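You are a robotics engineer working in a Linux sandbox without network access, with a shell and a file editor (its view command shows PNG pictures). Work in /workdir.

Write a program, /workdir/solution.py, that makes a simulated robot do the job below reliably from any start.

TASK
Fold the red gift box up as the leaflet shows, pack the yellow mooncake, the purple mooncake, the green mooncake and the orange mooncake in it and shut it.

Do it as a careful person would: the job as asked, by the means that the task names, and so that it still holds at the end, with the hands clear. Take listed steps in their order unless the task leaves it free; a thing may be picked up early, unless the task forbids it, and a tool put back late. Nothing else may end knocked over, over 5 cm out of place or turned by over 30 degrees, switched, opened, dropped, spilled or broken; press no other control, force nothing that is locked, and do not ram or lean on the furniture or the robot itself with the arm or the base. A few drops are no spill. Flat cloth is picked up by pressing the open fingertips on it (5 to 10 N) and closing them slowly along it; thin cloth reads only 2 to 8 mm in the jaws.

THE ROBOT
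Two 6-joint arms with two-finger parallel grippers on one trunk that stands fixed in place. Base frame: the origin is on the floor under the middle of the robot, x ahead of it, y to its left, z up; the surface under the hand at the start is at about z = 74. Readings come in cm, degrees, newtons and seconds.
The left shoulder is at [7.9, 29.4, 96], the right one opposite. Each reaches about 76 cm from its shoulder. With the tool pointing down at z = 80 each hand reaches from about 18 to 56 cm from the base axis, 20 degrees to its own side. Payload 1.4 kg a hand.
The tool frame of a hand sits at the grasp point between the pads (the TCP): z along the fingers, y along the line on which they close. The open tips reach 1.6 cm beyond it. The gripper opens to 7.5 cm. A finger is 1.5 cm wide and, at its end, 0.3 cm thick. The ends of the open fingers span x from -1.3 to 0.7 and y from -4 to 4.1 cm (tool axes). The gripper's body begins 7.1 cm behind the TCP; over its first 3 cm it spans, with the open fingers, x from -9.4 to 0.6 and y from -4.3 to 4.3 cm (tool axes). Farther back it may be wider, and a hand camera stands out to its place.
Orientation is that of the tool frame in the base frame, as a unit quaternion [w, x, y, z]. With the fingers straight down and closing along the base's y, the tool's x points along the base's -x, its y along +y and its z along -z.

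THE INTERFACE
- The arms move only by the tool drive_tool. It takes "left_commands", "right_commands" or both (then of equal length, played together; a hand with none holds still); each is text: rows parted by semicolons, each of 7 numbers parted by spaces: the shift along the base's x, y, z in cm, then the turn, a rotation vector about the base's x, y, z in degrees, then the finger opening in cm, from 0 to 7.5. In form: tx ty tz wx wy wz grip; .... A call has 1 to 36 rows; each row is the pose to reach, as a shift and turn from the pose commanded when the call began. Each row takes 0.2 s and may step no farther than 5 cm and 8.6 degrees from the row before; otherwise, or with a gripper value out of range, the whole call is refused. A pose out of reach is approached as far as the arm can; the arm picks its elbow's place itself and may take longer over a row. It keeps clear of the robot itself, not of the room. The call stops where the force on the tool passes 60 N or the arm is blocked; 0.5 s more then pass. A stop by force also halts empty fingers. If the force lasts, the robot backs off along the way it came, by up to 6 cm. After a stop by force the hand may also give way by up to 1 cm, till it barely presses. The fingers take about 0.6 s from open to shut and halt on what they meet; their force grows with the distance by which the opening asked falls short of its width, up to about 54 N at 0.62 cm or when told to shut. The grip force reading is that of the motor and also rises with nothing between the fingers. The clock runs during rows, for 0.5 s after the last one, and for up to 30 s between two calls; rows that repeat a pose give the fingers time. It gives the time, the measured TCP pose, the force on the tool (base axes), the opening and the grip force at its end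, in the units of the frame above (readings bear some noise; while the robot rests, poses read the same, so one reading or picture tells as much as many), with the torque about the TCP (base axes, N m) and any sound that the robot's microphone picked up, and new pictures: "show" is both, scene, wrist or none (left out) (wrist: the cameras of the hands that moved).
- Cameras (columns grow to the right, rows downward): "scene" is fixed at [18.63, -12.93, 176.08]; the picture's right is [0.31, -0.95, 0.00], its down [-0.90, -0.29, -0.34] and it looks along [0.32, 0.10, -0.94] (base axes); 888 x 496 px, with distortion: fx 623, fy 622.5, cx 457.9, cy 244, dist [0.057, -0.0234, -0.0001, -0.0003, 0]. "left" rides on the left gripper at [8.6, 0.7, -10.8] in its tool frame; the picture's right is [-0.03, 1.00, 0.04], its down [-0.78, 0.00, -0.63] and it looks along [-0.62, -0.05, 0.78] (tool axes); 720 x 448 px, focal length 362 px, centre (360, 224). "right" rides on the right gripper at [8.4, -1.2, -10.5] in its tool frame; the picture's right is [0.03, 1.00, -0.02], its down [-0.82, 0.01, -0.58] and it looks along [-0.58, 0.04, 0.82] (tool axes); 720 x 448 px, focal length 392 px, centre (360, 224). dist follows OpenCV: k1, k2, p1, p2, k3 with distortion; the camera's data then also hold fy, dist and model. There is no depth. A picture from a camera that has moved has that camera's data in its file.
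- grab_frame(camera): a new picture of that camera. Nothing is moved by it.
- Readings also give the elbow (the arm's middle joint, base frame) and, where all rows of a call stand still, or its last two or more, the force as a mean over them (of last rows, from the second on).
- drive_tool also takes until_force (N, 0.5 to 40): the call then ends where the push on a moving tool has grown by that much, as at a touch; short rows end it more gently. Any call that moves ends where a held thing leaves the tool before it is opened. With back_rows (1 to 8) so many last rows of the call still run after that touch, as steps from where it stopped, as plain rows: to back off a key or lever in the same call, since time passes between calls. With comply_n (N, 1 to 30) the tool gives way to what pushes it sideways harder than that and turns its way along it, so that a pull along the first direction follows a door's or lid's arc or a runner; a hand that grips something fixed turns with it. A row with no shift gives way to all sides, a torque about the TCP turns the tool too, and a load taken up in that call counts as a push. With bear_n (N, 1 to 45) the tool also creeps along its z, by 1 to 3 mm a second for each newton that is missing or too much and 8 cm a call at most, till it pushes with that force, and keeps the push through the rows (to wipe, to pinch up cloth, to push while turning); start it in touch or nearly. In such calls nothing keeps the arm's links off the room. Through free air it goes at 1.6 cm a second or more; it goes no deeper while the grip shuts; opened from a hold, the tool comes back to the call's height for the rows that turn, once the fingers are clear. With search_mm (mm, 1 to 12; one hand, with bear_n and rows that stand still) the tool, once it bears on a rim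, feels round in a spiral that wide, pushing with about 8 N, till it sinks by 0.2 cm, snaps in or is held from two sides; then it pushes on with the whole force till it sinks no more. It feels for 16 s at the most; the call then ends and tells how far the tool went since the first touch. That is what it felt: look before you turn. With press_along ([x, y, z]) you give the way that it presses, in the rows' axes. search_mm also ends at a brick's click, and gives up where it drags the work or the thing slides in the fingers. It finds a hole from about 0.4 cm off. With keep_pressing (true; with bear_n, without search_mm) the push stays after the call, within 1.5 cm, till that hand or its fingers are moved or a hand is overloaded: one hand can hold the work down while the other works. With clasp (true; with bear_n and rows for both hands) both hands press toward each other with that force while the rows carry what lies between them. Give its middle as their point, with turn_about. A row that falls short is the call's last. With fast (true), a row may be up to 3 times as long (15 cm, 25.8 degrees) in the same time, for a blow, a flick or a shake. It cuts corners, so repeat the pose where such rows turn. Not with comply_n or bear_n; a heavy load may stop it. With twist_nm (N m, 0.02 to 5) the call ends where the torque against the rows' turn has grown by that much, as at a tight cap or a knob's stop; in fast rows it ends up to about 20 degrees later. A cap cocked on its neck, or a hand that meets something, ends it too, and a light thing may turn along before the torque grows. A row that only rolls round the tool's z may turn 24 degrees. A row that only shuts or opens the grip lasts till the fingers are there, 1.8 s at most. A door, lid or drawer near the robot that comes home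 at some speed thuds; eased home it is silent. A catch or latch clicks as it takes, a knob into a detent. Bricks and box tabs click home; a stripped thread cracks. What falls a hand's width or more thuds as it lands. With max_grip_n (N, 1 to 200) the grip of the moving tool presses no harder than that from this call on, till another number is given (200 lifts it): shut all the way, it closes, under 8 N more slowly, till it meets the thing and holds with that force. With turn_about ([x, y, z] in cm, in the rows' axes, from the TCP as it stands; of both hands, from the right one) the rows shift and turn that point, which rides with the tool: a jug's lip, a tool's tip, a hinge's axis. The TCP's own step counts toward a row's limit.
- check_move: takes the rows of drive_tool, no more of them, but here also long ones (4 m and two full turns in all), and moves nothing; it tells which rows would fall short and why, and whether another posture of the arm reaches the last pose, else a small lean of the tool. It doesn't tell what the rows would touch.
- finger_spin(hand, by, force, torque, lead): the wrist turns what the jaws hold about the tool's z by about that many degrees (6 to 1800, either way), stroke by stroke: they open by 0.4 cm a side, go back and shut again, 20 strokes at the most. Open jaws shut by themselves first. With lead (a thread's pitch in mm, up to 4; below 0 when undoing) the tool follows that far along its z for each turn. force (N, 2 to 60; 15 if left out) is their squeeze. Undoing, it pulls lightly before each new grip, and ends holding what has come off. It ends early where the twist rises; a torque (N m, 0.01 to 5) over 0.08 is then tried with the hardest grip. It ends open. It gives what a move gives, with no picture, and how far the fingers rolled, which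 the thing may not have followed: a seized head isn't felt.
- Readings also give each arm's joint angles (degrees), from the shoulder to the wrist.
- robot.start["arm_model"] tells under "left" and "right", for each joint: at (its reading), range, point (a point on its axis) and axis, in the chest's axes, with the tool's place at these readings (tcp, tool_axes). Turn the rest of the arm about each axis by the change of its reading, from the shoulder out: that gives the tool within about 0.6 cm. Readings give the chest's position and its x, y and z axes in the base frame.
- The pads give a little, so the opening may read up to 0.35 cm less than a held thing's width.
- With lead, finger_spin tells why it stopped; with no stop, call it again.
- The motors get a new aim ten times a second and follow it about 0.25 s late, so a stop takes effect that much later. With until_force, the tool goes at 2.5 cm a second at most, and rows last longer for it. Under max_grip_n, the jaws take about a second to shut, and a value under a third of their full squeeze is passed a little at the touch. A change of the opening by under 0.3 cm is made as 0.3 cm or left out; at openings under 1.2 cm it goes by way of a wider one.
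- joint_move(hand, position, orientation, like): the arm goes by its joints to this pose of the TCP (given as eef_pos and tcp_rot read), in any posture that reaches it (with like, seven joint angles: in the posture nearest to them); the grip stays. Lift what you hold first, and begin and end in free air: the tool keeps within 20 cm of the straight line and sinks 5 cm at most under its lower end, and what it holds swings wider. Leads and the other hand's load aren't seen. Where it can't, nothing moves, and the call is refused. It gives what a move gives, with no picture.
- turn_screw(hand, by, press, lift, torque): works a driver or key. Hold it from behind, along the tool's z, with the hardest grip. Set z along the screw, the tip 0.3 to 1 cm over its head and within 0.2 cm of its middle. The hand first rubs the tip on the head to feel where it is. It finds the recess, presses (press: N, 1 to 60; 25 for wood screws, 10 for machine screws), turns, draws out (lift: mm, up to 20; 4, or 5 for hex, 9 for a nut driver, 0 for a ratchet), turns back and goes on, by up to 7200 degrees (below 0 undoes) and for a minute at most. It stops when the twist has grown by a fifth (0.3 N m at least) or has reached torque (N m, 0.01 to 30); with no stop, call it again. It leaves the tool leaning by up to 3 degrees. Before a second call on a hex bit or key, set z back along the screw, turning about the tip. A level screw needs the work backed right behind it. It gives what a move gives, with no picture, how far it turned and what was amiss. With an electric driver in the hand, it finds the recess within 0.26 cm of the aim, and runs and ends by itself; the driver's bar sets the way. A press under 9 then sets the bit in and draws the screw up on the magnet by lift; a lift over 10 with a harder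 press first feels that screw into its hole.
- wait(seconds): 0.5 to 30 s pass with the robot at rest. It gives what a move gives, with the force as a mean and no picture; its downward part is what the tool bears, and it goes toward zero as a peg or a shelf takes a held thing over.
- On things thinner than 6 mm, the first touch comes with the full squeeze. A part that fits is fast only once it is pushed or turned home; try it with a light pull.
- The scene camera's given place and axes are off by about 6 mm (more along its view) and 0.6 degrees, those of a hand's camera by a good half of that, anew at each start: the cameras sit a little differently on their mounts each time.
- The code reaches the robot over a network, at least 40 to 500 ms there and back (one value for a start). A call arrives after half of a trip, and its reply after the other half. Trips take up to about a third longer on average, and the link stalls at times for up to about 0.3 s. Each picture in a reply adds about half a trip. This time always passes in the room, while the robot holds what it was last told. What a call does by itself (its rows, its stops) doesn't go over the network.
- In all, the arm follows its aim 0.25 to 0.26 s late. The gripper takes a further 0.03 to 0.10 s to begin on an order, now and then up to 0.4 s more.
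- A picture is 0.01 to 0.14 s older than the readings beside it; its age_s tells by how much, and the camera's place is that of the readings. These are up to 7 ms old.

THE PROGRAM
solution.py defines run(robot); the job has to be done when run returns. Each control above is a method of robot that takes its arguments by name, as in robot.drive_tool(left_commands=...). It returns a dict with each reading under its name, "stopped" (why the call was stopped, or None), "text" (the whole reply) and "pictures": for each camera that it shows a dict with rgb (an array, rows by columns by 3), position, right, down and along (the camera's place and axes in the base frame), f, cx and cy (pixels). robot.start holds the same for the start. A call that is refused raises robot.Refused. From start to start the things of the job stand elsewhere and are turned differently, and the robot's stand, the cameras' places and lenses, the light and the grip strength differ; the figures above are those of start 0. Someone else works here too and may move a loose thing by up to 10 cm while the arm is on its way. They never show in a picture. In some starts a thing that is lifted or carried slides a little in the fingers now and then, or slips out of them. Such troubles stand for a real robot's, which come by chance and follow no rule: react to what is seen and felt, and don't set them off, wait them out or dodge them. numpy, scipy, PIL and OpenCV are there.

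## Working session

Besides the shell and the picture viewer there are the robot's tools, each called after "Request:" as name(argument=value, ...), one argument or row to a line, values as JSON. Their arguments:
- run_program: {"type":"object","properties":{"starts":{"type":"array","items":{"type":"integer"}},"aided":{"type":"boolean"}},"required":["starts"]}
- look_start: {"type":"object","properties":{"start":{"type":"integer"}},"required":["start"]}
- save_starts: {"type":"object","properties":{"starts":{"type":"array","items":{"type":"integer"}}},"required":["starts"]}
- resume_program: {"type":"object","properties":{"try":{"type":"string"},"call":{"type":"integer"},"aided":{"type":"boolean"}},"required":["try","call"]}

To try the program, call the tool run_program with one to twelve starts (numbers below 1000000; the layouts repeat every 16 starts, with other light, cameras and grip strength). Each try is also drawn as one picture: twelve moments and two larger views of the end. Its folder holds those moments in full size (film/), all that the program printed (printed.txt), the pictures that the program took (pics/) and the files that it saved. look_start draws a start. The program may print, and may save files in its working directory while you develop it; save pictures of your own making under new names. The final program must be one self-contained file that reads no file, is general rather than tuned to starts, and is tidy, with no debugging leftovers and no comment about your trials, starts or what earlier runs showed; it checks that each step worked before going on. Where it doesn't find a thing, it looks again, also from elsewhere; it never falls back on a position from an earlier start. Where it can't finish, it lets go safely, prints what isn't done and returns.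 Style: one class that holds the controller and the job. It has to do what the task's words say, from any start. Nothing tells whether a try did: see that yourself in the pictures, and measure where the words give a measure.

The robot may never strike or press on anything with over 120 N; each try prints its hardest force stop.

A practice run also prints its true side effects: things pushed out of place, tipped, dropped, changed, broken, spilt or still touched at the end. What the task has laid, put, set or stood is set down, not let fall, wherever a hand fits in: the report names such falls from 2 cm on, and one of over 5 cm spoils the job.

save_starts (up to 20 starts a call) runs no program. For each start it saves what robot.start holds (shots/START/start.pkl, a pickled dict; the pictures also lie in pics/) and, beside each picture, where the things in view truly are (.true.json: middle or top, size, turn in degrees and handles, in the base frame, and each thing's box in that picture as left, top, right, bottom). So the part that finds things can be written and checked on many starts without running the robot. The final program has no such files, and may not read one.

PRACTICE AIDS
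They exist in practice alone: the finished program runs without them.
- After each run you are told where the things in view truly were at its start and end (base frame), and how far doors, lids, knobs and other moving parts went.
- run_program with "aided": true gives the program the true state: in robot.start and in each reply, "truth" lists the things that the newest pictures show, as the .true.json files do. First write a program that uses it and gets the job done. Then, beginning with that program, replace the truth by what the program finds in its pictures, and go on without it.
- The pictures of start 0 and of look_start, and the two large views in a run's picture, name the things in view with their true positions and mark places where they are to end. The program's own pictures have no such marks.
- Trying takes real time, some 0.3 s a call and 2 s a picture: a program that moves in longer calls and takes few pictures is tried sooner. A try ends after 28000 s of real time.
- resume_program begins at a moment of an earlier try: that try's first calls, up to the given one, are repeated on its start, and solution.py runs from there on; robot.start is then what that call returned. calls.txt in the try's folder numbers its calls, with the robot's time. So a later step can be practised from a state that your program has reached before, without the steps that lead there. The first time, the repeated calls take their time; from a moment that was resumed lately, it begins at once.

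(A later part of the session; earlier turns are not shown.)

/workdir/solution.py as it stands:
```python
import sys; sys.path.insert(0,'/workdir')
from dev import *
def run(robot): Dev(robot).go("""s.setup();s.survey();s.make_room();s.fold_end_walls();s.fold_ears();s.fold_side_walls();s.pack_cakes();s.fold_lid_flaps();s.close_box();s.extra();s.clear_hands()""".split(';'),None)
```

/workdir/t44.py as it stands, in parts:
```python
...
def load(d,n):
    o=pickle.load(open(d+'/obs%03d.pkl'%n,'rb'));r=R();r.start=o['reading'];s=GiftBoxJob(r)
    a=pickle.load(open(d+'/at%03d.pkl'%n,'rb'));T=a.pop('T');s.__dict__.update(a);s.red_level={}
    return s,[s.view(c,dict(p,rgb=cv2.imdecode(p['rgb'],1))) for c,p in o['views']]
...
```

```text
truly, parts that move: red gift box left wall top turns from 90 (shut) to 0 (open) degrees: 0 at the start, 0 to 94.9 on the way, 93.8 at the end; red gift box left inner wall turns from 90 (shut) to 0 (open) degrees: 0 at the start, 0 to 129.1 on the way, 85.6 at the end; red gift box left outer wall turns from 90 (shut) to 0 (open) degrees: 0 at the start, -0.1 to 91.3 on the way, 89.6 at the end; red gift box left front ear turns from 90 (shut) to 0 (open) degrees: -0 at the start, -3.2 to 158.6 on the way, 89.6 at the end; red gift box right front ear turns from 90 (shut) to 0 (open) degrees: -0 at the start, -3.5 to 172 on the way, 89.7 at the end; red gift box left back ear turns from 90 (shut) to 0 (open) degrees: 0 at the start, 0 to 147.2 on the way, 89.6 at the end; red gift box front wall turns from 90 (shut) to 0 (open) degrees: 0 at the start, -1.4 to 137 on the way, 89.4 at the end; red gift box right outer wall turns from 90 (shut) to 0 (open) degrees: 0 at the start, -0.1 to 90.4 on the way, 89.6 at the end

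start 321: the program ran to its end; ended at 2156 s after 1141 calls; force stops 0; side effects: none; picture: runs/169_start321/film.png
truly, at the start (base frame, cm): red gift box middle [30.5, -1.2, 73.3], turned -144.0 degrees; yellow mooncake middle [48.1, -42.2, 74.3], turned -24.0 degrees; red gift box inside top [30.7, -1.5, 73.5], turned -144.0 degrees; purple mooncake middle [36.5, 33.5, 74.3], turned 79.0 degrees; green mooncake middle [40.3, -34.8, 74.3], turned 64.0 degrees; orange mooncake middle [59.5, 36.4, 74.3], turned -41.0 degrees; red gift box left front ear middle [34.9, 13.7, 73.3], turned to -0.0 degrees (shut 90.0, open 0.0); red gift box lid middle [41.7, -16.5, 73.3], turned to -0.0 degrees (shut 90.0, open 0.0); red gift box back wall middle [36.2, -8.9, 73.3], turned to -0.0 degrees (shut 90.0, open 0.0); red gift box front wall middle [24.9, 6.5, 73.3], turned to 0.0 degrees (shut 90.0, open 0.0); red gift box right lid wing middle [32.9, -23.1, 73.3], turned to 0.0 degrees (shut 90.0, open 0.0); red gift box left outer wall middle [41.0, 6.5, 73.3], turned to 0.0 degrees (shut 90.0, open 0.0); red gift box right back ear middle [26.1, -16.1, 73.3], turned to 0.0 degrees (shut 90.0, open 0.0); red gift box left wall top middle [43.8, 8.6, 73.3], turned to 0.0 degrees (shut 90.0, open 0.0); red gift box tuck flap middle [47.0, -23.7, 73.3], turned to -0.0 degrees (shut 90.0, open 0.0); red gift box left inner wall middle [46.6, 10.6, 73.3], turned to 0.0 degrees (shut 90.0, open 0.0)
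truly, at the end (base frame, cm): red gift box middle [44.8, 4.4, 73.3], turned -88.0 degrees; yellow mooncake middle [48.4, 0.8, 74.6], turned 1.0 degrees; purple mooncake middle [48.2, 8.1, 74.6], turned 2.0 degrees; green mooncake middle [42.9, 0.6, 74.6], turned 0.0 degrees; orange mooncake middle [42.8, 7.8, 74.6], turned -88.0 degrees; red gift box left wall top middle [44.6, 13.9, 79.6], turned to 93.7 degrees (shut 90.0, open 0.0); red gift box left outer wall middle [44.5, 14.2, 76.5], turned to 89.6 degrees (shut 90.0, open 0.0); red gift box left inner wall middle [44.6, 13.5, 76.5], turned to 85.6 degrees (shut 90.0, open 0.0); red gift box left lid wing middle [44.6, 12.7, 77.1], turned to 99.0 degrees (shut 90.0, open 0.0); red gift box right wall top middle [45.1, -5.1, 79.6], turned to 91.2 degrees (shut 90.0, open 0.0); red gift box lid middle [44.9, 4.4, 79.4], turned to 91.5 degrees (shut 90.0, open 0.0); red gift box front wall middle [38.4, 4.2, 76.5], turned to 89.4 degrees (shut 90.0, open 0.0); red gift box tuck flap middle [38.7, 4.2, 76.4], turned to 88.1 degrees (shut 90.0, open 0.0); red gift box right outer wall middle [45.1, -5.5, 76.5], turned to 89.6 degrees (shut 90.0, open 0.0); red gift box right inner wall middle [45.1, -4.7, 76.5], turned to 88.2 degrees (shut 90.0, open 0.0); red gift box right lid wing middle [45.1, -3.9, 77.1], turned to 98.9 degrees (shut 90.0, open 0.0)
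truly, parts that move: red gift box left front ear turns from 90 (shut) to 0 (open) degrees: -0 at the start, -4.5 to 155.9 on the way, 89.6 at the end; red gift box lid turns from 90 (shut) to 0 (open) degrees: -0 at the start, -9.1 to 91.5 on the way, 91.5 at the end; red gift box back wall turns from 90 (shut) to 0 (open) degrees: -0 at the start, -0.5 to 114.1 on the way, 90.6 at the end; red gift box front wall turns from 90 (shut) to 0 (open) degrees: 0 at the start, -1.5 to 137.8 on the way, 89.4 at the end; red gift box right lid wing turns from 90 (shut) to 0 (open) degrees: 0 at the start, -0.8 to 167 on the way, 98.9 at the end; red gift box left outer wall turns from 90 (shut) to 0 (open) degrees: 0 at the start, -0.1 to 91 on the way, 89.6 at the end; red gift box right back ear turns from 90 (shut) to 0 (open) degrees: 0 at the start, 0 to 153 on the way, 89.6 at the end; red gift box left wall top turns from 90 (shut) to 0 (open) degrees: 0 at the start, -0.2 to 94.9 on the way, 93.7 at the end
In trying to tuck the lid in, forced.

start 323: the program ran to its end; ended at 1661 s after 1013 calls; force stops 0; side effects: none; picture: runs/169_start323/film.png
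truly, at the start (base frame, cm): red gift box middle [41.1, -5.2, 75.0], turned -87.0 degrees; yellow mooncake middle [69.1, 21.0, 76.2], turned -87.0 degrees; red gift box inside top [41.5, -5.2, 75.2], turned -87.0 degrees; purple mooncake middle [35.0, -37.3, 76.2], turned 88.0 degrees; green mooncake middle [35.6, 38.4, 76.2], turned 167.0 degrees; orange mooncake middle [59.6, -29.0, 76.2], turned 36.0 degrees; red gift box front wall middle [31.6, -5.7, 75.0], turned to 0.0 degrees (shut 90.0, open 0.0); red gift box right front ear middle [32.4, -18.1, 75.0], turned to -0.0 degrees (shut 90.0, open 0.0); red gift box left front ear middle [30.9, 6.6, 75.0], turned to -0.0 degrees (shut 90.0, open 0.0); red gift box right outer wall middle [41.9, -18.2, 75.0], turned to 0.0 degrees (shut 90.0, open 0.0); red gift box right wall top middle [42.1, -21.6, 75.0], turned to 0.0 degrees (shut 90.0, open 0.0); red gift box right inner wall middle [42.3, -25.1, 75.0], turned to 0.0 degrees (shut 90.0, open 0.0); red gift box left outer wall middle [40.3, 7.8, 75.0], turned to 0.0 degrees (shut 90.0, open 0.0); red gift box left wall top middle [40.1, 11.3, 75.0], turned to 0.0 degrees (shut 90.0, open 0.0); red gift box back wall middle [50.6, -4.6, 75.0], turned to -0.0 degrees (shut 90.0, open 0.0); red gift box right back ear middle [51.2, -17.0, 75.0], turned to 0.0 degrees (shut 90.0, open 0.0)
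truly, at the end (base frame, cm): red gift box middle [45.0, -2.3, 75.0], turned -86.0 degrees; red gift box right wall top middle [45.6, -11.8, 81.3], turned to 93.9 degrees (shut 90.0, open 0.0); red gift box right outer wall middle [45.6, -12.1, 78.2], turned to 89.6 degrees (shut 90.0, open 0.0); red gift box right inner wall middle [45.6, -11.4, 78.2], turned to 85.5 degrees (shut 90.0, open 0.0); red gift box right lid wing middle [45.6, -10.7, 78.8], turned to 96.9 degrees (shut 90.0, open 0.0); red gift box left wall top middle [44.4, 7.2, 81.3], turned to 89.8 degrees (shut 90.0, open 0.0); red gift box left outer wall middle [44.4, 7.6, 78.2], turned to 89.6 degrees (shut 90.0, open 0.0); red gift box left inner wall middle [44.4, 6.9, 78.2], turned to 89.6 degrees (shut 90.0, open 0.0); red gift box left lid wing middle [44.5, 6.1, 78.8], turned to 98.3 degrees (shut 90.0, open 0.0); red gift box front wall middle [38.6, -2.7, 78.2], turned to 89.5 degrees (shut 90.0, open 0.0); red gift box tuck flap middle [38.9, -2.6, 78.1], turned to 88.1 degrees (shut 90.0, open 0.0); red gift box lid middle [45.1, -2.3, 81.1], turned to 91.5 degrees (shut 90.0, open 0.0); red gift box back wall middle [51.3, -1.9, 78.2], turned to 90.6 degrees (shut 90.0, open 0.0)
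truly, parts that move: red gift box front wall turns from 90 (shut) to 0 (open) degrees: 0 at the start, -0.8 to 137.2 on the way, 89.5 at the end; red gift box right front ear turns from 90 (shut) to 0 (open) degrees: -0 at the start, -3.6 to 150.3 on the way, 89.6 at the end; red gift box left front ear turns from 90 (shut) to 0 (open) degrees: -0 at the start, -3.8 to 168.6 on the way, 89.6 at the end; red gift box right outer wall turns from 90 (shut) to 0 (open) degrees: 0 at the start, -0.1 to 91 on the way, 89.6 at the end; red gift box right wall top turns from 90 (shut) to 0 (open) degrees: 0 at the start, -0.2 to 94.9 on the way, 93.9 at the end; red gift box right inner wall turns from 90 (shut) to 0 (open) degrees: 0 at the start, -0.1 to 131.3 on the way, 85.5 at the end; red gift box left outer wall turns from 90 (shut) to 0 (open) degrees: 0 at the start, -0.1 to 90.4 on the way, 89.6 at the end; red gift box left wall top turns from 90 (shut) to 0 (open) degrees: 0 at the start, 0 to 95.1 on the way, 89.8 at the end
In trying to tuck the lid in, forced.

start 327: the program ran to its end; ended at 1914 s after 987 calls; force stops 0; side effects: none; picture: runs/169_start327/film.png
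truly, at the start (base frame, cm): red gift box middle [41.7, 15.5, 75.0], turned -70.0 degrees; yellow mooncake middle [61.6, 51.1, 76.0], turned 44.0 degrees; red gift box inside top [42.0, 15.7, 75.2], turned -70.0 degrees; purple mooncake middle [50.2, -21.0, 76.0], turned -5.0 degrees; green mooncake middle [70.4, 4.7, 76.0], turned -14.0 degrees; orange mooncake middle [49.6, 43.8, 76.0], turned 20.0 degrees; red gift box left inner wall middle [34.7, 34.2, 75.0], turned to 0.0 degrees (shut 90.0, open 0.0); red gift box left wall top middle [35.9, 31.0, 75.0], turned to 0.0 degrees (shut 90.0, open 0.0); red gift box left front ear middle [28.5, 23.8, 75.0], turned to -0.0 degrees (shut 90.0, open 0.0); red gift box left outer wall middle [37.1, 27.7, 75.0], turned to 0.0 degrees (shut 90.0, open 0.0); red gift box left back ear middle [46.2, 30.4, 75.0], turned to 0.0 degrees (shut 90.0, open 0.0); red gift box right front ear middle [37.1, 0.7, 75.0], turned to -0.0 degrees (shut 90.0, open 0.0)
truly, at the end (base frame, cm): red gift box middle [45.2, -0.6, 75.0], turned -87.0 degrees; red gift box right wall top middle [45.8, -10.1, 81.3], turned to 93.7 degrees (shut 90.0, open 0.0); red gift box left wall top middle [44.6, 8.9, 81.3], turned to 84.9 degrees (shut 90.0, open 0.0); red gift box right outer wall middle [45.8, -10.4, 78.2], turned to 89.6 degrees (shut 90.0, open 0.0); red gift box right inner wall middle [45.7, -9.7, 78.2], turned to 85.6 degrees (shut 90.0, open 0.0); red gift box right lid wing middle [45.7, -9.0, 78.7], turned to 96.5 degrees (shut 90.0, open 0.0); red gift box left outer wall middle [44.6, 9.2, 78.2], turned to 89.6 degrees (shut 90.0, open 0.0); red gift box left inner wall middle [44.6, 8.5, 78.3], turned to 94.5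 degrees (shut 90.0, open 0.0); red gift box left lid wing middle [44.7, 7.7, 78.7], turned to 98.2 degrees (shut 90.0, open 0.0); red gift box front wall middle [38.8, -1.0, 78.1], turned to 89.4 degrees (shut 90.0, open 0.0); red gift box tuck flap middle [39.1, -1.0, 78.0], turned to 88.1 degrees (shut 90.0, open 0.0); red gift box lid middle [45.3, -0.6, 81.1], turned to 91.5 degrees (shut 90.0, open 0.0); red gift box back wall middle [51.5, -0.2, 78.2], turned to 90.6 degrees (shut 90.0, open 0.0)
truly, parts that move: red gift box left inner wall turns from 90 (shut) to 0 (open) degrees: 0 at the start, -0.1 to 132.4 on the way, 94.5 at the end; red gift box left wall top turns from 90 (shut) to 0 (open) degrees: 0 at the start, -0.2 to 88.5 on the way, 84.9 at the end; red gift box left front ear turns from 90 (shut) to 0 (open) degrees: -0 at the start, -2.8 to 150.5 on the way, 89.6 at the end; red gift box left outer wall turns from 90 (shut) to 0 (open) degrees: 0 at the start, -1.1 to 91.7 on the way, 89.6 at the end; red gift box left back ear turns from 90 (shut) to 0 (open) degrees: 0 at the start, 0 to 152.1 on the way, 89.6 at the end; red gift box right front ear turns from 90 (shut) to 0 (open) degrees: -0 at the start, -3.5 to 154.8 on the way, 89.6 at the end; red gift box right inner wall turns from 90 (shut) to 0 (open) degrees: 0 at the start, 0 to 140 on the way, 85.6 at the end; red gift box right wall top turns from 90 (shut) to 0 (open) degrees: 0 at the start, 0 to 95.1 on the way, 93.7 at the end

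start 328: the program ran to its end; ended at 649 s after 338 calls; force stops 0; side effects: none; picture: runs/169_start328/film.png
truly, at the start (base frame, cm): red gift box middle [23.3, -22.5, 73.8], turned -130.0 degrees; yellow mooncake middle [29.8, 1.9, 74.9], turned -100.0 degrees; red gift box inside top [23.6, -22.7, 74.0], turned -130.0 degrees; purple mooncake middle [9.1, -51.0, 74.9], turned -94.0 degrees; green mooncake middle [49.8, -13.6, 74.9], turned 99.0 degrees; orange mooncake middle [4.3, -59.7, 74.9], turned 1.0 degrees; red gift box back wall middle [30.6, -28.7, 73.8], turned to -0.0 degrees (shut 90.0, open 0.0); red gift box left front ear middle [24.1, -7.0, 73.8], turned to -0.0 degrees (shut 90.0, open 0.0); red gift box lid middle [37.7, -34.7, 73.8], turned to -0.0 degrees (shut 90.0, open 0.0); red gift box right back ear middle [22.5, -38.0, 73.8], turned to 0.0 degrees (shut 90.0, open 0.0); red gift box right lid wing middle [30.7, -43.3, 73.8], turned to 0.0 degrees (shut 90.0, open 0.0); red gift box left inner wall middle [36.2, -7.3, 73.8], turned to 0.0 degrees (shut 90.0, open 0.0); red gift box left wall top middle [33.9, -9.9, 73.8], turned to 0.0 degrees (shut 90.0, open 0.0); red gift box left outer wall middle [31.7, -12.6, 73.8], turned to 0.0 degrees (shut 90.0, open 0.0); red gift box right outer wall middle [14.9, -32.4, 73.8], turned to 0.0 degrees (shut 90.0, open 0.0); red gift box left back ear middle [38.5, -19.1, 73.8], turned to 0.0 degrees (shut 90.0, open 0.0)
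truly, at the end (base frame, cm): red gift box middle [23.3, -22.5, 73.8], turned -130.0 degrees; yellow mooncake middle [29.8, 1.9, 74.9], turned -100.0 degrees; red gift box inside top [23.6, -22.7, 74.0], turned -130.0 degrees; purple mooncake middle [4.4, -43.3, 74.9], turned -93.0 degrees; green mooncake middle [49.8, -13.6, 74.9], turned 99.0 degrees; orange mooncake middle [4.3, -59.7, 74.9], turned 1.0 degrees; red gift box left wall top middle [33.9, -9.9, 73.8], turned to 0.0 degrees (shut 90.0, open 0.0); red gift box left outer wall middle [31.7, -12.6, 73.8], turned to 0.0 degrees (shut 90.0, open 0.0); red gift box left inner wall middle [36.2, -7.3, 73.8], turned to 0.0 degrees (shut 90.0, open 0.0); red gift box left front ear middle [24.1, -7.0, 73.8], turned to -0.0 degrees (shut 90.0, open 0.0); red gift box left back ear middle [38.5, -19.1, 73.8], turned to 0.0 degrees (shut 90.0, open 0.0); red gift box front wall middle [16.0, -16.3, 73.8], turned to 0.0 degrees (shut 90.0, open 0.0); red gift box back wall middle [30.6, -28.7, 73.8], turned to -0.0 degrees (shut 90.0, open 0.0); red gift box left lid wing middle [45.0, -26.4, 73.8], turned to 0.0 degrees (shut 90.0, open 0.0); red gift box lid middle [37.7, -34.7, 73.8], turned to -0.0 degrees (shut 90.0, open 0.0); red gift box right outer wall middle [14.9, -32.4, 73.8], turned to 0.0 degrees (shut 90.0, open 0.0)
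truly, parts that move: red gift box back wall turns from 90 (shut) to 0 (open) degrees: -0 at the start, -0 to -0 on the way, -0 at the end; red gift box left front ear turns from 90 (shut) to 0 (open) degrees: -0 at the start, -0 to -0 on the way, -0 at the end; red gift box lid turns from 90 (shut) to 0 (open) degrees: -0 at the start, -0 to -0 on the way, -0 at the end; red gift box right back ear turns from 90 (shut) to 0 (open) degrees: 0 at the start, 0 to 0 on the way, 0 at the end; red gift box right lid wing turns from 90 (shut) to 0 (open) degrees: 0 at the start, 0 to 0 on the way, 0 at the end; red gift box left inner wall turns from 90 (shut) to 0 (open) degrees: 0 at the start, 0 to 0 on the way, 0 at the end; red gift box left wall top turns from 90 (shut) to 0 (open) degrees: 0 at the start, 0 to 0 on the way, 0 at the end; red gift box left outer wall turns from 90 (shut) to 0 (open) degrees: 0 at the start, 0 to 0 on the way, 0 at the end
In trying to move the purple mooncake aside, the purple mooncake is not to be found.
In trying to move the purple mooncake aside, the purple mooncake is not to be found.
In trying to move the purple mooncake aside, the purple mooncake is not to be found.
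In trying to move the purple mooncake aside, the purple mooncake is not to be found.

start 330: the program ran to its end; ended at 1930 s after 1079 calls; force stops 0; side effects: none; picture: runs/169_start330/film.png
truly, at the start (base frame, cm): red gift box middle [39.6, -2.0, 74.6], turned -65.0 degrees; yellow mooncake middle [38.3, -30.8, 75.6], turned -17.0 degrees; red gift box inside top [40.0, -1.8, 74.7], turned -65.0 degrees; purple mooncake middle [59.1, -28.3, 75.6], turned -82.0 degrees; green mooncake middle [42.0, 27.1, 75.6], turned 94.0 degrees; orange mooncake middle [51.6, 26.7, 75.6], turned -147.0 degrees; red gift box front wall middle [31.0, -6.0, 74.6], turned to 0.0 degrees (shut 90.0, open 0.0); red gift box right front ear middle [36.3, -17.2, 74.6], turned to -0.0 degrees (shut 90.0, open 0.0); red gift box right outer wall middle [45.2, -13.7, 74.6], turned to 0.0 degrees (shut 90.0, open 0.0); red gift box right wall top middle [46.6, -16.9, 74.6], turned to 0.0 degrees (shut 90.0, open 0.0); red gift box left front ear middle [25.9, 5.2, 74.6], turned to -0.0 degrees (shut 90.0, open 0.0); red gift box right inner wall middle [48.1, -20.0, 74.6], turned to 0.0 degrees (shut 90.0, open 0.0); red gift box left outer wall middle [34.1, 9.8, 74.6], turned to 0.0 degrees (shut 90.0, open 0.0); red gift box back wall middle [48.3, 2.1, 74.6], turned to -0.0 degrees (shut 90.0, open 0.0); red gift box right back ear middle [53.4, -9.2, 74.6], turned to 0.0 degrees (shut 90.0, open 0.0); red gift box left wall top middle [32.6, 13.0, 74.6], turned to 0.0 degrees (shut 90.0, open 0.0)
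truly, at the end (base frame, cm): red gift box middle [45.9, -1.2, 74.6], turned -87.0 degrees; yellow mooncake middle [49.3, -5.1, 75.9], turned -89.0 degrees; red gift box inside top [46.3, -1.2, 74.7], turned -87.0 degrees; purple mooncake middle [42.5, -5.6, 75.9], turned -87.0 degrees; green mooncake middle [43.9, 2.2, 75.9], turned 97.0 degrees; orange mooncake middle [49.4, 2.4, 75.9], turned -177.0 degrees; red gift box left wall top middle [45.5, 8.3, 80.9], turned to 85.4 degrees (shut 90.0, open 0.0); red gift box left lid wing middle [51.9, 10.1, 87.3], turned to 5.7 degrees (shut 90.0, open 0.0); red gift box left outer wall middle [45.5, 8.6, 77.8], turned to 89.6 degrees (shut 90.0, open 0.0); red gift box left inner wall middle [45.5, 7.9, 77.8], turned to 94.0 degrees (shut 90.0, open 0.0); red gift box lid middle [52.6, -0.9, 87.1], turned to -1.2 degrees (shut 90.0, open 0.0); red gift box front wall middle [39.5, -1.5, 77.7], turned to 89.4 degrees (shut 90.0, open 0.0); red gift box back wall middle [52.3, -0.9, 77.8], turned to 89.2 degrees (shut 90.0, open 0.0); red gift box tuck flap middle [52.9, -0.9, 96.2], turned to 0.1 degrees (shut 90.0, open 0.0); red gift box right wall top middle [46.3, -10.7, 80.9], turned to 92.1 degrees (shut 90.0, open 0.0); red gift box right outer wall middle [46.4, -11.1, 77.8], turned to 89.6 degrees (shut 90.0, open 0.0)
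truly, parts that move: red gift box front wall turns from 90 (shut) to 0 (open) degrees: 0 at the start, -1 to 137 on the way, 89.4 at the end; red gift box right front ear turns from 90 (shut) to 0 (open) degrees: -0 at the start, -3.8 to 153.1 on the way, 89.6 at the end; red gift box right outer wall turns from 90 (shut) to 0 (open) degrees: 0 at the start, -1.5 to 90.5 on the way, 89.6 at the end; red gift box right wall top turns from 90 (shut) to 0 (open) degrees: 0 at the start, -4.3 to 95 on the way, 92.1 at the end; red gift box left front ear turns from 90 (shut) to 0 (open) degrees: -0 at the start, -3.3 to 150.3 on the way, 89.6 at the end; red gift box right inner wall turns from 90 (shut) to 0 (open) degrees: 0 at the start, 0 to 140 on the way, 87.2 at the end; red gift box left outer wall turns from 90 (shut) to 0 (open) degrees: 0 at the start, -0.1 to 92.4 on the way, 89.6 at the end; red gift box back wall turns from 90 (shut) to 0 (open) degrees: -0 at the start, -0 to 116.8 on the way, 89.2 at the end
In trying to pack the purple mooncake, the purple mooncake is not to be found.
In trying to pack the purple mooncake, the purple mooncake is not to be found.
In trying to pack the purple mooncake, the purple mooncake is not to be found.
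In trying to pack the purple mooncake, the purple mooncake is not to be found.

start 331: the program ran to its end; ended at 1665 s after 969 calls; force stops 0; side effects: none; picture: runs/169_start331/film.png
truly, at the start (base frame, cm): red gift box middle [45.4, 11.4, 74.9], turned -70.0 degrees; yellow mooncake middle [41.2, 40.2, 75.9], turned -82.0 degrees; red gift box inside top [45.8, 11.5, 75.0], turned -70.0 degrees; purple mooncake middle [48.7, -27.0, 75.9], turned -24.0 degrees; green mooncake middle [58.0, 44.9, 75.9], turned 175.0 degrees; orange mooncake middle [48.0, -18.7, 75.9], turned -123.0 degrees; red gift box left inner wall middle [38.6, 30.1, 74.9], turned to 0.0 degrees (shut 90.0, open 0.0); red gift box left wall top middle [39.8, 26.8, 74.9], turned to 0.0 degrees (shut 90.0, open 0.0); red gift box left front ear middle [32.3, 19.7, 74.9], turned to -0.0 degrees (shut 90.0, open 0.0); red gift box left outer wall middle [41.0, 23.6, 74.9], turned to 0.0 degrees (shut 90.0, open 0.0); door middle [-13.5, 74.3, 100.6], turned to 0.0 degrees (shut 0.0, open 100.0); red gift box left back ear middle [50.0, 26.2, 74.9], turned to 0.0 degrees (shut 90.0, open 0.0); red gift box right front ear middle [40.8, -3.5, 74.9], turned to -0.0 degrees (shut 90.0, open 0.0)
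truly, at the end (base frame, cm): red gift box middle [45.3, -0.7, 74.9], turned -87.0 degrees; red gift box right wall top middle [45.8, -10.2, 81.1], turned to 93.6 degrees (shut 90.0, open 0.0); red gift box left wall top middle [44.8, 8.8, 81.2], turned to 88.9 degrees (shut 90.0, open 0.0); red gift box right outer wall middle [45.8, -10.6, 78.0], turned to 89.6 degrees (shut 90.0, open 0.0); red gift box right inner wall middle [45.7, -9.8, 78.0], turned to 85.7 degrees (shut 90.0, open 0.0); red gift box right lid wing middle [45.7, -9.1, 78.6], turned to 98.0 degrees (shut 90.0, open 0.0); red gift box left outer wall middle [44.8, 9.1, 78.0], turned to 89.6 degrees (shut 90.0, open 0.0); red gift box left lid wing middle [44.9, 7.6, 78.6], turned to 99.0 degrees (shut 90.0, open 0.0); red gift box front wall middle [38.9, -1.0, 78.0], turned to 89.5 degrees (shut 90.0, open 0.0); red gift box tuck flap middle [39.2, -1.0, 77.9], turned to 88.1 degrees (shut 90.0, open 0.0); red gift box lid middle [45.4, -0.7, 80.9], turned to 91.5 degrees (shut 90.0, open 0.0); red gift box back wall middle [51.6, -0.4, 78.0], turned to 90.6 degrees (shut 90.0, open 0.0)
truly, parts that move: red gift box left inner wall turns from 90 (shut) to 0 (open) degrees: 0 at the start, -0.1 to 130.7 on the way, 90.4 at the end; red gift box left wall top turns from 90 (shut) to 0 (open) degrees: 0 at the start, 0 to 92.6 on the way, 88.9 at the end; red gift box left front ear turns from 90 (shut) to 0 (open) degrees: -0 at the start, -2.2 to 147.5 on the way, 89.6 at the end; red gift box left outer wall turns from 90 (shut) to 0 (open) degrees: 0 at the start, -0.1 to 91.6 on the way, 89.6 at the end; door turns from 0 (shut) to 100 (open) degrees: 0 at the start, 0 to 0 on the way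, 0 at the end; red gift box left back ear turns from 90 (shut) to 0 (open) degrees: 0 at the start, 0 to 148.9 on the way, 89.8 at the end; red gift box right front ear turns from 90 (shut) to 0 (open) degrees: -0 at the start, -3.2 to 151.7 on the way, 89.6 at the end; red gift box right inner wall turns from 90 (shut) to 0 (open) degrees: 0 at the start, 0 to 139 on the way, 85.7 at the end
```

```bash
cd /workdir; cp job.py solution.py; for n in 325 319 326 316 317 318 321 323 327 331; do echo "# $n"; grep -E "^(MODE|LID|BEFORE|AFTER|EXC|NOTE)" runs/169_start$n/log.txt | sed -E 's/ (fw|bw|llw|rlw|lid|tf)=-?[0-9]+( |$)/ /g; s/ (fw|bw|llw|rlw|lid|tf)=-?[0-9]+( |$)/ /g; s/ fw=[0-9.]+//' | cut -c1-150; done
```

```text
# 325
MODE ('nat', 0, None)
BEFORE box(47.4 0.2 75.0 2 t0) yel[-2.5 3.5 1.3] pur[-2.4 -3.5 1.3] gre[3.4 -3.5 1.3] ora[3.4 3.7 1.3] [0, 0, 0, 0]
AFTER box(47.4 0.2 75.0 2 t0) yel[-2.5 3.5 1.3] pur[-2.4 -3.5 1.3] gre[3.4 -3.5 1.3] ora[3.4 3.7 1.3] [0, 0, 0, 0]
LID start lid=0.5 tf=65.1 llw=98.7 rlw=95.8 bw=89.8 44.5,-1.1,75.0
LID pressed lid=91.4 tf=88.2 llw=98.6 rlw=95.7 bw=90.7 44.4,-0.9,75.0
LID pressed lid=91.5 tf=88.1 llw=98.6 rlw=95.7 bw=90.6 44.5,-0.8,75.0
LID rest lid=91.5 tf=88.1 llw=98.6 rlw=95.7 bw=90.6 44.5,-0.8,75.0
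# 319
MODE ('rel', 0.8, 83)
BEFORE box(49.1 0.0 74.7 0 t0) yel[-2.4 4.0 2.6] pur[-3.0 -3.6 2.7] gre[2.4 -3.6 1.4] ora[3.4 3.6 1.4] [28, 30, 0, 0]
AFTER box(48.4 0.2 74.7 2 t0) yel[-2.7 4.0 2.6] pur[-3.0 -3.7 2.7] gre[2.4 -3.7 1.4] ora[3.3 3.6 1.4] [27, 30, 0, 0]
LID start lid=0.3 tf=65.3 llw=95.9 rlw=95.8 bw=89.8 43.1,-0.4,74.7
LID held lid=80.9 tf=97.3 llw=95.8 rlw=95.7 bw=90.8 43.4,-0.5,74.7
LID freed lid=80.8 tf=97.3 llw=95.8 rlw=95.7 bw=90.8 43.4,-0.5,74.7
LID later lid=80.8 tf=97.3 llw=95.8 rlw=95.7 bw=90.8 43.4,-0.5,74.7
LID pressed lid=91.3 tf=88.2 llw=95.8 rlw=95.6 bw=90.0 43.4,-0.5,74.7
LID rest lid=91.3 tf=88.2 llw=95.8 rlw=95.6 bw=90.0 43.4,-0.5,74.7
# 326
MODE ('reopen', 0, None)
BEFORE box(45.8 0.1 73.2 2 t0) yel[-1.8 -3.5 1.3] pur[3.5 3.6 1.3] gre[3.6 -3.6 1.3] ora[-1.9 3.4 1.3] [0, 0, 0, 0]
AFTER box(45.8 0.1 73.2 2 t0) yel[-1.8 -3.5 1.3] pur[3.5 3.6 1.3] gre[3.6 -3.6 1.3] ora[-1.9 3.4 1.3] [0, 0, 0, 0]
LID start lid=-0.2 tf=65.0 llw=96.8 rlw=93.3 bw=89.4 45.6,-0.3,73.2
NOTE 969 forced
NOTE refind 975
LID start lid=1.4 tf=59.5 llw=96.9 rlw=93.2 bw=89.5 45.6,-0.3,73.2
LID pressed lid=91.3 tf=88.2 llw=95.8 rlw=93.2 bw=90.8 45.2,-0.2,73.2
LID pressed lid=91.5 tf=88.1 llw=95.8 rlw=93.2 bw=90.6 45.3,-0.2,73.2
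LID rest lid=91.5 tf=88.1 llw=95.8 rlw=93.2 bw=90.6 45.3,-0.2,73.2
# 316
MODE ('shift', 0.7, 1.7)
BEFORE box(45.4 -0.1 73.5 -2 t0) yel[3.6 -3.2 1.4] pur[-1.8 -3.6 1.4] gre[3.6 3.2 1.4] ora[-1.7 3.4 1.4] [0, 0, 0, 0]
AFTER box(45.4 -0.1 73.5 -2 t0) yel[3.6 -3.2 1.4] pur[-1.8 -3.6 1.4] gre[3.6 3.2 1.4] ora[-1.7 3.4 1.4] [0, 0, 0, 0]
LID start lid=-0.8 tf=67.3 llw=97.4 rlw=96.9 bw=90.1 45.4,-0.6,73.5
LID pressed lid=91.5 tf=88.1 llw=97.3 rlw=96.8 bw=90.6 45.8,-0.6,73.5
LID pressed lid=91.5 tf=88.1 llw=97.3 rlw=96.8 bw=90.6 45.8,-0.6,73.5
LID rest lid=91.5 tf=88.1 llw=97.3 rlw=96.8 bw=90.6 45.8,-0.6,73.5
# 317
MODE ('shift', 1.6, 2.1)
BEFORE box(44.5 -0.5 75.1 0 t0) yel[3.2 -3.5 1.4] pur[3.5 3.2 1.4] gre[-3.2 -3.7 2.8] ora[-1.8 3.5 1.4] [0, 0, 90, 0]
AFTER box(44.5 -0.5 75.1 0 t0) yel[3.2 -3.5 1.4] pur[3.5 3.2 1.4] gre[-3.2 -3.7 2.8] ora[-1.8 3.5 1.4] [0, 0, 90, 0]
LID start lid=1.0 tf=66.1 llw=99.7 rlw=99.3 bw=90.3 44.9,-0.4,75.1
LID pressed lid=91.5 tf=88.1 llw=99.6 rlw=99.2 bw=90.6 44.9,-0.4,75.1
LID pressed lid=91.5 tf=88.1 llw=99.6 rlw=99.1 bw=90.6 44.9,-0.4,75.1
LID rest lid=91.5 tf=88.1 llw=99.6 rlw=99.1 bw=90.6 44.9,-0.4,75.1
# 318
MODE ('rel', 0.4, 88)
BEFORE box(46.0 2.3 73.6 -1 t0) yel[-2.6 3.9 1.5] pur[3.4 3.8 1.5] gre[3.4 -3.4 1.5] ora[-2.4 -3.3 1.5] [0, 0, 0, 0]
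AFTER box(46.0 2.3 73.6 -1 t0) yel[-2.6 3.9 1.5] pur[3.4 3.8 1.5] gre[3.4 -3.4 1.5] ora[-2.4 -3.3 1.5] [0, 0, 0, 0]
LID start lid=0.8 tf=65.2 llw=97.2 rlw=93.9 bw=89.6 46.4,2.2,73.6
LID held lid=91.1 tf=88.5 llw=97.2 rlw=93.8 bw=89.6 46.0,2.0,73.6
LID freed lid=91.1 tf=88.5 llw=97.2 rlw=93.8 bw=89.6 46.0,2.0,73.6
LID later lid=91.1 tf=88.5 llw=97.2 rlw=93.8 bw=89.6 46.0,2.0,73.6
LID pressed lid=91.5 tf=88.1 llw=97.2 rlw=93.8 bw=90.6 46.1,2.1,73.6
LID rest lid=91.5 tf=88.1 llw=97.2 rlw=93.8 bw=90.6 46.1,2.1,73.6
# 321
MODE ('reopen', 1.2, None)
BEFORE box(44.6 4.3 73.3 2 t0) yel[3.5 -3.7 1.3] pur[3.5 3.6 1.3] gre[-1.2 -3.9 2.6] ora[-1.9 3.5 1.3] [0, 0, 32, 0]
AFTER box(44.6 4.3 73.3 2 t0) yel[3.5 -3.7 1.3] pur[3.5 3.6 1.3] gre[-2.1 -3.7 1.3] ora[-1.9 3.5 1.3] [0, 0, 0, 0]
LID start lid=3.5 tf=65.7 llw=99.1 rlw=99.0 bw=89.8 44.8,4.4,73.3
NOTE 992 forced
NOTE refind 998
LID start lid=4.0 tf=63.2 llw=99.0 rlw=99.0 bw=89.4 44.8,4.4,73.3
LID pressed lid=91.5 tf=88.1 llw=99.0 rlw=98.9 bw=90.6 44.8,4.4,73.3
LID pressed lid=91.5 tf=88.1 llw=99.0 rlw=98.9 bw=90.6 44.8,4.4,73.3
LID rest lid=91.5 tf=88.1 llw=99.0 rlw=98.9 bw=90.6 44.8,4.4,73.3
# 323
MODE ('reopen', 0.7, None)
BEFORE box(45.6 -2.5 75.0 0 t0) yel[3.5 3.7 1.5] pur[-2.1 -3.5 1.5] gre[-2.3 3.5 1.5] ora[3.5 -3.7 1.5] [0, 0, 0, 0]
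AFTER box(45.6 -2.5 75.0 0 t0) yel[3.5 3.7 1.5] pur[-2.1 -3.5 1.5] gre[-2.3 3.5 1.5] ora[3.5 -3.7 1.5] [0, 0, 0, 0]
LID start lid=-0.6 tf=64.5 llw=98.4 rlw=97.1 bw=89.4 46.0,-2.2,75.0
NOTE 865 forced
NOTE refind 871
LID start lid=2.7 tf=57.3 llw=98.3 rlw=96.9 bw=89.5 45.3,-2.1,75.0
LID pressed lid=91.5 tf=88.1 llw=98.3 rlw=97.0 bw=90.6 45.0,-2.2,75.0
LID pressed lid=91.5 tf=88.1 llw=98.3 rlw=96.9 bw=90.6 45.0,-2.3,75.0
LID rest lid=91.5 tf=88.1 llw=98.3 rlw=96.9 bw=90.6 45.0,-2.3,75.0
# 327
MODE ('shift', 0, 1.4)
BEFORE box(44.6 -0.3 75.0 3 t0) yel[-2.6 -4.1 1.3] pur[3.2 -3.6 1.3] gre[3.3 3.6 1.3] ora[-2.5 3.8 1.3] [0, 0, 0, 0]
AFTER box(44.6 -0.3 75.0 3 t0) yel[-2.6 -4.1 1.3] pur[3.2 -3.6 1.3] gre[3.3 3.6 1.3] ora[-2.5 3.8 1.3] [0, 0, 0, 0]
LID start lid=-0.4 tf=63.2 llw=98.3 rlw=96.6 bw=89.6 45.0,-0.6,75.0
LID pressed lid=91.5 tf=88.1 llw=98.2 rlw=96.5 bw=90.6 45.2,-0.6,75.0
LID pressed lid=91.5 tf=88.1 llw=98.2 rlw=96.5 bw=90.6 45.2,-0.6,75.0
LID rest lid=91.5 tf=88.1 llw=98.2 rlw=96.5 bw=90.6 45.2,-0.6,75.0
# 331
MODE ('nat', 0.7, None)
BEFORE box(45.0 -0.3 74.9 4 t0) yel[-1.4 3.2 2.4] pur[-1.7 -3.5 1.3] gre[3.5 3.2 1.3] ora[3.6 -3.9 1.3] [30, 0, 0, 0]
AFTER box(45.0 -0.3 74.9 4 t0) yel[-1.8 3.1 1.3] pur[-1.7 -3.5 1.3] gre[3.5 3.1 1.3] ora[3.6 -3.9 1.3] [0, 0, 0, 0]
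LID start lid=-0.9 tf=65.1 llw=99.1 rlw=98.1 bw=89.4 45.1,-0.6,74.9
LID pressed lid=91.5 tf=88.1 llw=99.0 rlw=98.0 bw=90.6 45.3,-0.7,74.9
LID pressed lid=91.5 tf=88.1 llw=99.0 rlw=98.0 bw=90.6 45.3,-0.7,74.9
LID rest lid=91.5 tf=88.1 llw=99.0 rlw=98.0 bw=90.6 45.3,-0.7,74.9
```

```bash
cd /workdir; grep -v "^\." runs/169_start328/log.txt | awk '/== s.make_room/,0' | cut -c1-120 | head -70
```

```text
== s.make_room() from call 24 t 40.9
  26 travel l -12.1,29.6,10.7 e -0.4,0.0,-0.2 w7.5  leaf:-0.2 
  36 MEAS pur d0.7 0.72 err -2.1,-0.7 y-1 sz0.2 h285
  39 MEAS gre d0.6 0.68 err 1.6,0.6 y-1 sz0.3 h99
  42 MEAS ora d0.7 0.74 err -2.3,-1.3 y-1 sz0.2 h23
  45 MEAS yel d0.1 0.63 err 0.0,-0.5 y-1 sz-0.0 h41
-- move the yellow mooncake aside 45 
-- move the purple mooncake aside 45 
  47 MEAS pur d2.2 0.73 err -1.8,-0.5 y-1 sz0.1 h286
  49 settle r 7.5,31.3,6.4 e 0.1,-0.0,-0.2 w7.5   pur(4.4 -43.3 74.9 -93 t0)
  50 settle r 7.5,31.3,6.5 e 0.1,-0.0,-0.1 w7.5   
  51 settle r 7.5,31.3,6.6 e 0.1,-0.0,-0.0 w7.5   
  52 MEAS pur d8.7 NONE
  54 MEAS pur d8.7 NONE
  56 MEAS pur d8.7 NONE
  85 travel r 9.4,28.7,12.5 e -0.5,-0.0,-0.1 w7.5   LIM4 
  86 MEAS pur d8.7 NONE
  88 MEAS pur d8.7 NONE
NOTE 116 the purple mooncake is not to be found
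 117 travel l -29.7,49.5,22.9 e -0.1,-0.1,-0.2 w7.5  leaf:-1.5 LIM34 
 119 travel l -29.5,49.8,22.9 e 0.1,0.1,-0.2 w7.5  leaf:-1.5 
NOTE refind 120
 125 OBS lrs 0.71 -0.3,-0.4,0.4,-0.7 2.7s
 125 OBS lrs 0.71 -0.3,-0.4,0.4,-0.7 2.8s
 128 OBS ls 0.69 -0.2,-0.5,0.4,-0.7 0.4s
-- move the purple mooncake aside 128 AGAIN1
 136 MEAS pur d1.3 NONE
 138 MEAS pur d1.3 NONE
 162 travel r 6.8,33.6,10.6 e -0.5,-0.1,-0.3 w7.5   LIM4 
 165 MEAS pur d1.3 NONE
 167 MEAS pur d1.3 NONE
NOTE 186 the purple mooncake is not to be found
 187 travel l -29.7,49.5,22.7 e -0.1,-0.2,-0.3 w7.5  leaf:-1.5 LIM34 
 189 travel l -29.5,49.7,22.8 e 0.1,0.1,-0.2 w7.5  leaf:-1.5 
NOTE refind 190
 195 OBS lrs 0.71 -0.2,-0.5,0.4,-0.7 2.3s
 195 OBS lrs 0.71 -0.2,-0.5,0.4,-0.7 2.4s
 198 OBS ls 0.71 -0.2,-0.5,0.4,-0.7 0.5s
-- move the purple mooncake aside 198 AGAIN2
 206 MEAS pur d1.3 NONE
 208 MEAS pur d1.3 NONE
 232 travel r 6.8,33.5,10.8 e -0.4,-0.2,0.0 w7.5   LIM4 
 235 MEAS pur d1.8 NONE
 237 MEAS pur d1.8 NONE
NOTE 256 the purple mooncake is not to be found
 257 travel l -29.8,49.5,22.7 e -0.1,-0.1,-0.2 w7.5  leaf:-1.5 LIM34 
 259 travel l -29.6,49.7,22.8 e 0.1,0.1,-0.2 w7.5  leaf:-1.5 
NOTE refind 260
 265 OBS lrs 0.71 -0.1,-0.5,0.4,-0.7 2.8s
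 265 OBS lrs 0.72 -0.1,-0.6,0.4,-0.7 2.2s
 268 OBS ls 0.70 -0.1,-0.5,0.4,-0.7 0.5s
-- move the purple mooncake aside 268 AGAIN3
 276 MEAS pur d1.5 NONE
 278 MEAS pur d1.5 NONE
 302 travel r 6.8,33.5,10.7 e -0.3,-0.2,-0.1 w7.5   LIM4 
 305 MEAS pur d1.8 NONE
 307 MEAS pur d1.8 NONE
NOTE 326 the purple mooncake is not to be found
 327 travel l -29.7,49.6,22.8 e 0.0,0.0,-0.1 w7.5  leaf:-1.5 LIM34 
 329 travel l -29.7,49.7,22.8 e 0.1,0.1,-0.1 w7.5  leaf:-1.5 
NOTE refind 330
 335 OBS lrs 0.71 -0.1,-0.5,0.4,-0.7 2.9s
 335 OBS lrs 0.71 -0.0,-0.6,0.5,-0.7 2.1s
 338 OBS ls 0.69 -0.0,-0.5,0.4,-0.7 0.4s
EXC Unfinished('I could not move the purple mooncake aside') [('make_room', 2068), ('until', 92), ('until', 1989)]
END 338 t648 box(23.3 -22.5 73.8 -40 t0) yel(29.8 1.9 74.9 -100 t0) pur(4.4 -43.3 74.9 -93 t0) gre(49.8 -13.6 74.9 99 t0
```

```bash
cd /workdir; awk '/== s.pack_cakes/,/== s.fold_lid_flaps/' runs/169_start319/log.txt | grep -E "^--|FORCE| put |level|OBS|settle.*(box|\[)" | sed -E 's/(fw=.*$|arm:[-0-9.]+|table:[-0-9.]+)//g' | tr -s ' ' | cut -c1-130; echo; awk '/FORCE tilt/,0' runs/169_start330/log.txt | grep -v "^\." | sed -E 's/(fw=.*$|arm:[-0-9.]+|table:[-0-9.]+)//g' | tr -s ' ' | cut -c1-110 | head -24; python3 - <<'E'
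import pickle,glob
for n in (319,330,321,331,317):
    d=pickle.load(open(sorted(glob.glob('/workdir/runs/169_start%d/at???.pkl'%n))[-1],'rb')) if 1 else 0
    print(n,round(d['cake_size'],2),[(k[:3],e['size']) for k,e in d['T'].items() if 'cake' in k][:2])
E
```

```text
-- pack the orange mooncake 629 
 677 OBS rs 0.90 -0.0,0.6,0.1,0.2 
 684 put l 1.6,4.2,0.8 e -0.1,0.1,-0.1 w5.7 box(44.7 0.1 74.7 -1 t0) ora(46.8 3.8 76.2 -91 t1)
 689 put l 3.5,4.0,0.8 e 0.0,-0.1,-0.0 w5.7 box(45.2 0.0 74.7 -1 t0) ora(48.6 3.4 76.1 -91 t0)
 691 put l 4.0,3.8,0.7 e 0.5,-0.3,0.6 w5.7 box(45.7 -0.2 74.7 -1 t0) ora(49.1 3.3 76.2 -90 t0)
 692 put l 4.2,3.7,0.9 e 0.8,-0.4,0.8 w6.6 box(45.6 0.2 74.7 -2 t0) ora(49.1 3.5 76.1 -92 t0)
 693 put l 2.4,3.7,10.3 e 0.8,-0.4,1.1 w6.6 
 694 put l 2.3,3.9,10.2 e 0.7,-0.2,1.0 w7.5 ora[3.4 3.4 1.4]
-- pack the green mooncake 696 
 719 OBS ls 0.89 -0.1,0.2,0.1,0.4 
 726 put r 2.1,3.8,1.9 e 0.2,-0.0,0.2 w5.7 box(46.0 0.2 74.7 -1 t0) gre(47.5 -3.8 76.1 -93 t0)
 731 put r 3.8,3.7,1.7 e 0.2,-0.2,0.1 w5.7 box(47.4 0.3 74.7 0 t0) gre(49.2 -3.5 76.1 -92 t0)
 736 put r 4.2,3.5,1.4 e 0.6,-0.3,0.4 w5.7 box(47.7 0.4 74.7 0 t0) gre(49.5 -3.5 76.1 -92 t0)
 737 put r 4.3,3.5,1.5 e 0.6,-0.4,0.6 w6.6 box(47.6 -0.1 74.7 1 t0) gre(49.5 -3.8 76.1 -92 t0)
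 738 put r 2.1,3.6,9.9 e 0.3,-0.3,-0.1 w6.6 box(47.5 -0.4 74.7 1 t0) gre(49.4 -4.1 76.1 -91 t0)
 739 put r 2.0,3.6,9.9 e 0.2,-0.2,-0.1 w7.5 gre[1.8 -3.7 1.4]
-- pack the yellow mooncake 741 
 762 OBS rs 0.89 -0.2,0.7,0.1,0.7 
FORCE tilt
 769 put l -1.8,3.9,4.8 e -0.1,0.2,0.1 w5.7 yel(45.3 3.5 80.0 -88 t0)
 774 put l -1.1,3.6,2.2 e 0.6,-0.2,0.9 w5.7 box(48.5 -0.6 74.7 1 t0) yel(46.2 3.4 77.4 -89 t28)
 779 put l -1.4,3.6,1.2 e 0.3,-0.2,0.0 w5.7 
 784 put l -1.6,3.8,0.7 e 0.1,0.0,0.2 w5.7 
 785 put l -1.8,3.9,0.3 e -0.1,0.1,-0.2 w6.6 box(48.1 0.0 74.7 -1 t0) yel(45.7 4.0 77.3 -91 t28)
 786 put l -2.9,4.2,8.9 e -0.4,0.4,-0.6 w6.6 
 787 put l -3.0,4.3,8.9 e -0.5,0.6,-0.7 w7.5 yel[-2.4 4.0 2.6]
-- pack the purple mooncake 789 
 814 OBS ls 0.90 -0.1,0.3,0.1,0.3 
 821 put r -1.9,3.4,5.0 e 0.4,-0.3,0.1 w5.7 pur(45.8 -3.1 79.7 89 t0)
 826 put r -3.0,3.5,4.5 e 0.3,-0.1,-0.1 w5.7 pur(44.8 -3.5 79.0 88 t0)
 831 put r -2.8,3.4,2.5 e 0.5,-0.2,1.0 w5.7 box(48.4 0.2 74.7 0 t0) pur(45.3 -3.4 77.4 88 t30)
 836 put r -1.6,3.4,1.6 e 0.1,-0.2,0.2 w5.7 box(49.5 0.5 74.7 1 t0) pur(46.4 -3.2 77.4 90 t30)
 841 put r -1.4,3.5,0.9 e 0.3,-0.2,0.2 w5.7 
 842 put r -1.5,3.6,0.5 e 0.2,-0.1,-0.2 w6.6 box(49.4 0.2 74.7 1 t0) pur(46.4 -3.5 77.4 90 t30)
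 843 put r -2.7,4.2,8.7 e -0.4,0.6,-1.0 w6.6 box(49.1 0.0 74.7 0 t0) pur(46.1 -3.6 77.4 89 t30)
 844 put r -2.9,4.4,8.7 e -0.6,0.7,-1.0 w7.5 pur[-3.0 -3.6 2.7]
-- lay the mooncakes flat 848 
 854 OBS ls 0.85 -0.0,0.4,0.1,0.9 
 860 level_cak l 3.9,-0.0,3.8 e 0.1,-0.0,-0.2 w7.0 
 865 level_cak l -0.5,-0.6,4.6 e 0.5,-0.6,0.6 w7.0 box(48.4 0.2 74.7 2 t0)
 866 level_cak l -0.0,-0.4,9.3 e 0.2,-0.4,0.3 w7.0 

FORCE tilt
 749 travel r -2.2,3.8,8.6 e -0.8,0.2,-0.2 w5.2 pur(43.2 -4.0 83.3 -88 t2)
 750 settle r -1.5,3.3,8.7 e -0.0,-0.3,-0.1 w5.2 pur(43.9 -3.5 83.3 -88 t0)
 751 settle r -1.4,3.4,8.8 e 0.1,-0.2,-0.0 w5.2 
 752 settle r -1.5,3.4,8.8 e 0.0,-0.1,-0.0 w5.2 
 753 settle r -1.5,3.5,8.8 e 0.0,-0.0,-0.0 w5.2 
 754 put r 0.9,3.3,5.1 e 0.2,-0.2,0.1 w5.2 pur(46.2 -3.6 79.7 -88 t0)
 755 settle r 0.8,3.5,5.0 e 0.1,-0.1,0.0 w5.2 
 756 put r 1.6,3.0,3.4 e 0.9,-0.5,1.9 w5.2 box(46.2 -0.3 74.6 2 t0) pur(47.0 -3.2 78.1 -87 t2) 
 757 settle r 1.7,3.0,3.3 e 1.0,-0.6,1.8 w5.2 pur(47.1 -3.2 78.1 -88 t0)
 758 settle r 1.7,3.0,3.1 e 1.0,-0.6,1.6 w5.2 
 759 settle r 1.7,3.0,2.8 e 1.0,-0.6,1.3 w5.2 
 760 settle r 1.7,3.0,2.5 e 1.0,-0.5,1.0 w5.2 
 761 put r 1.7,3.0,2.5 e 1.0,-0.5,1.1 w5.2 
 762 settle r 1.6,2.9,2.4 e 0.9,-0.6,1.0 w5.2 
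 763 settle r 1.6,2.9,2.4 e 0.9,-0.6,1.0 w5.2 
 764 settle r 1.6,2.9,2.4 e 0.9,-0.6,1.0 w5.2 
 765 settle r 1.6,3.0,2.4 e 0.9,-0.6,1.0 w5.2 
 766 put r 1.6,3.0,2.3 e 0.9,-0.6,1.5 w5.2 
 767 put r 1.8,2.8,2.4 e 1.1,-0.7,1.6 w6.1 pur(44.9 -3.4 76.9 -87 t26)
 768 put r -3.6,5.0,5.5 e -2.1,1.4,-4.3 w6.1 box(45.9 -1.2 74.6 3 t0) pur(42.5 -5.6 75.9 -87 t0)
 769 put r -3.7,5.1,5.6 e -2.2,1.5,-4.2 w7.5 pur[-3.6 -4.2 1.3]
NOTE not in box 775
-- pack the purple mooncake 775 AGAIN1
319 5.78 [('yel', [5.8, 5.8, 2.6]), ('pur', [5.8, 5.8, 2.6])]
330 5.24 [('yel', [5.2, 5.2, 2.2]), ('pur', [5.2, 5.2, 2.2])]
321 5.4 [('yel', [5.4, 5.4, 2.3]), ('pur', [5.4, 5.4, 2.3])]
331 5.4 [('yel', [5.4, 5.4, 2.3]), ('pur', [5.4, 5.4, 2.3])]
317 5.4 [('yel', [5.4, 5.4, 2.6]), ('pur', [5.4, 5.4, 2.6])]
```

```bash
cd /workdir; ls runs/169_start328/pics | grep png | sort -n | awk -F_ '$1>=130 && $1<=142' | tr '\n' ' '; N=$(grep -m1 "NOTE not in box" runs/169_start330/log.txt | awk '{print $5}'); echo N $N; A=$(ls runs/169_start330/pics | grep png | sort -n | awk -F_ -v n=$N '$1>=n-30' | head -8 | tr '\n' ' '); echo $A; ls runs/169_start319/pics | grep png | sort -n | tail -50 | head -24 | tr '\n' ' '
```

```text
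130_scene.png 132_right.png 133_scene.png 141_left.png 142_right.png N 775
769_left.png 771_right.png 776_right.png 793_left.png 794_scene.png 818_right.png 820_right.png 822_right.png
803_scene.png 830_left.png 832_right.png 837_right.png 855_left.png 856_scene.png 888_right.png 890_right.png 893_scene.png 895_left.png 896_scene.png 911_scene.png 922_left.png 923_scene.png 925_left.png 926_scene.png 935_left.png 936_scene.png 949_left.png 950_scene.png 963_left.png 964_scene.png 975_left.png 976_scene.png 
```

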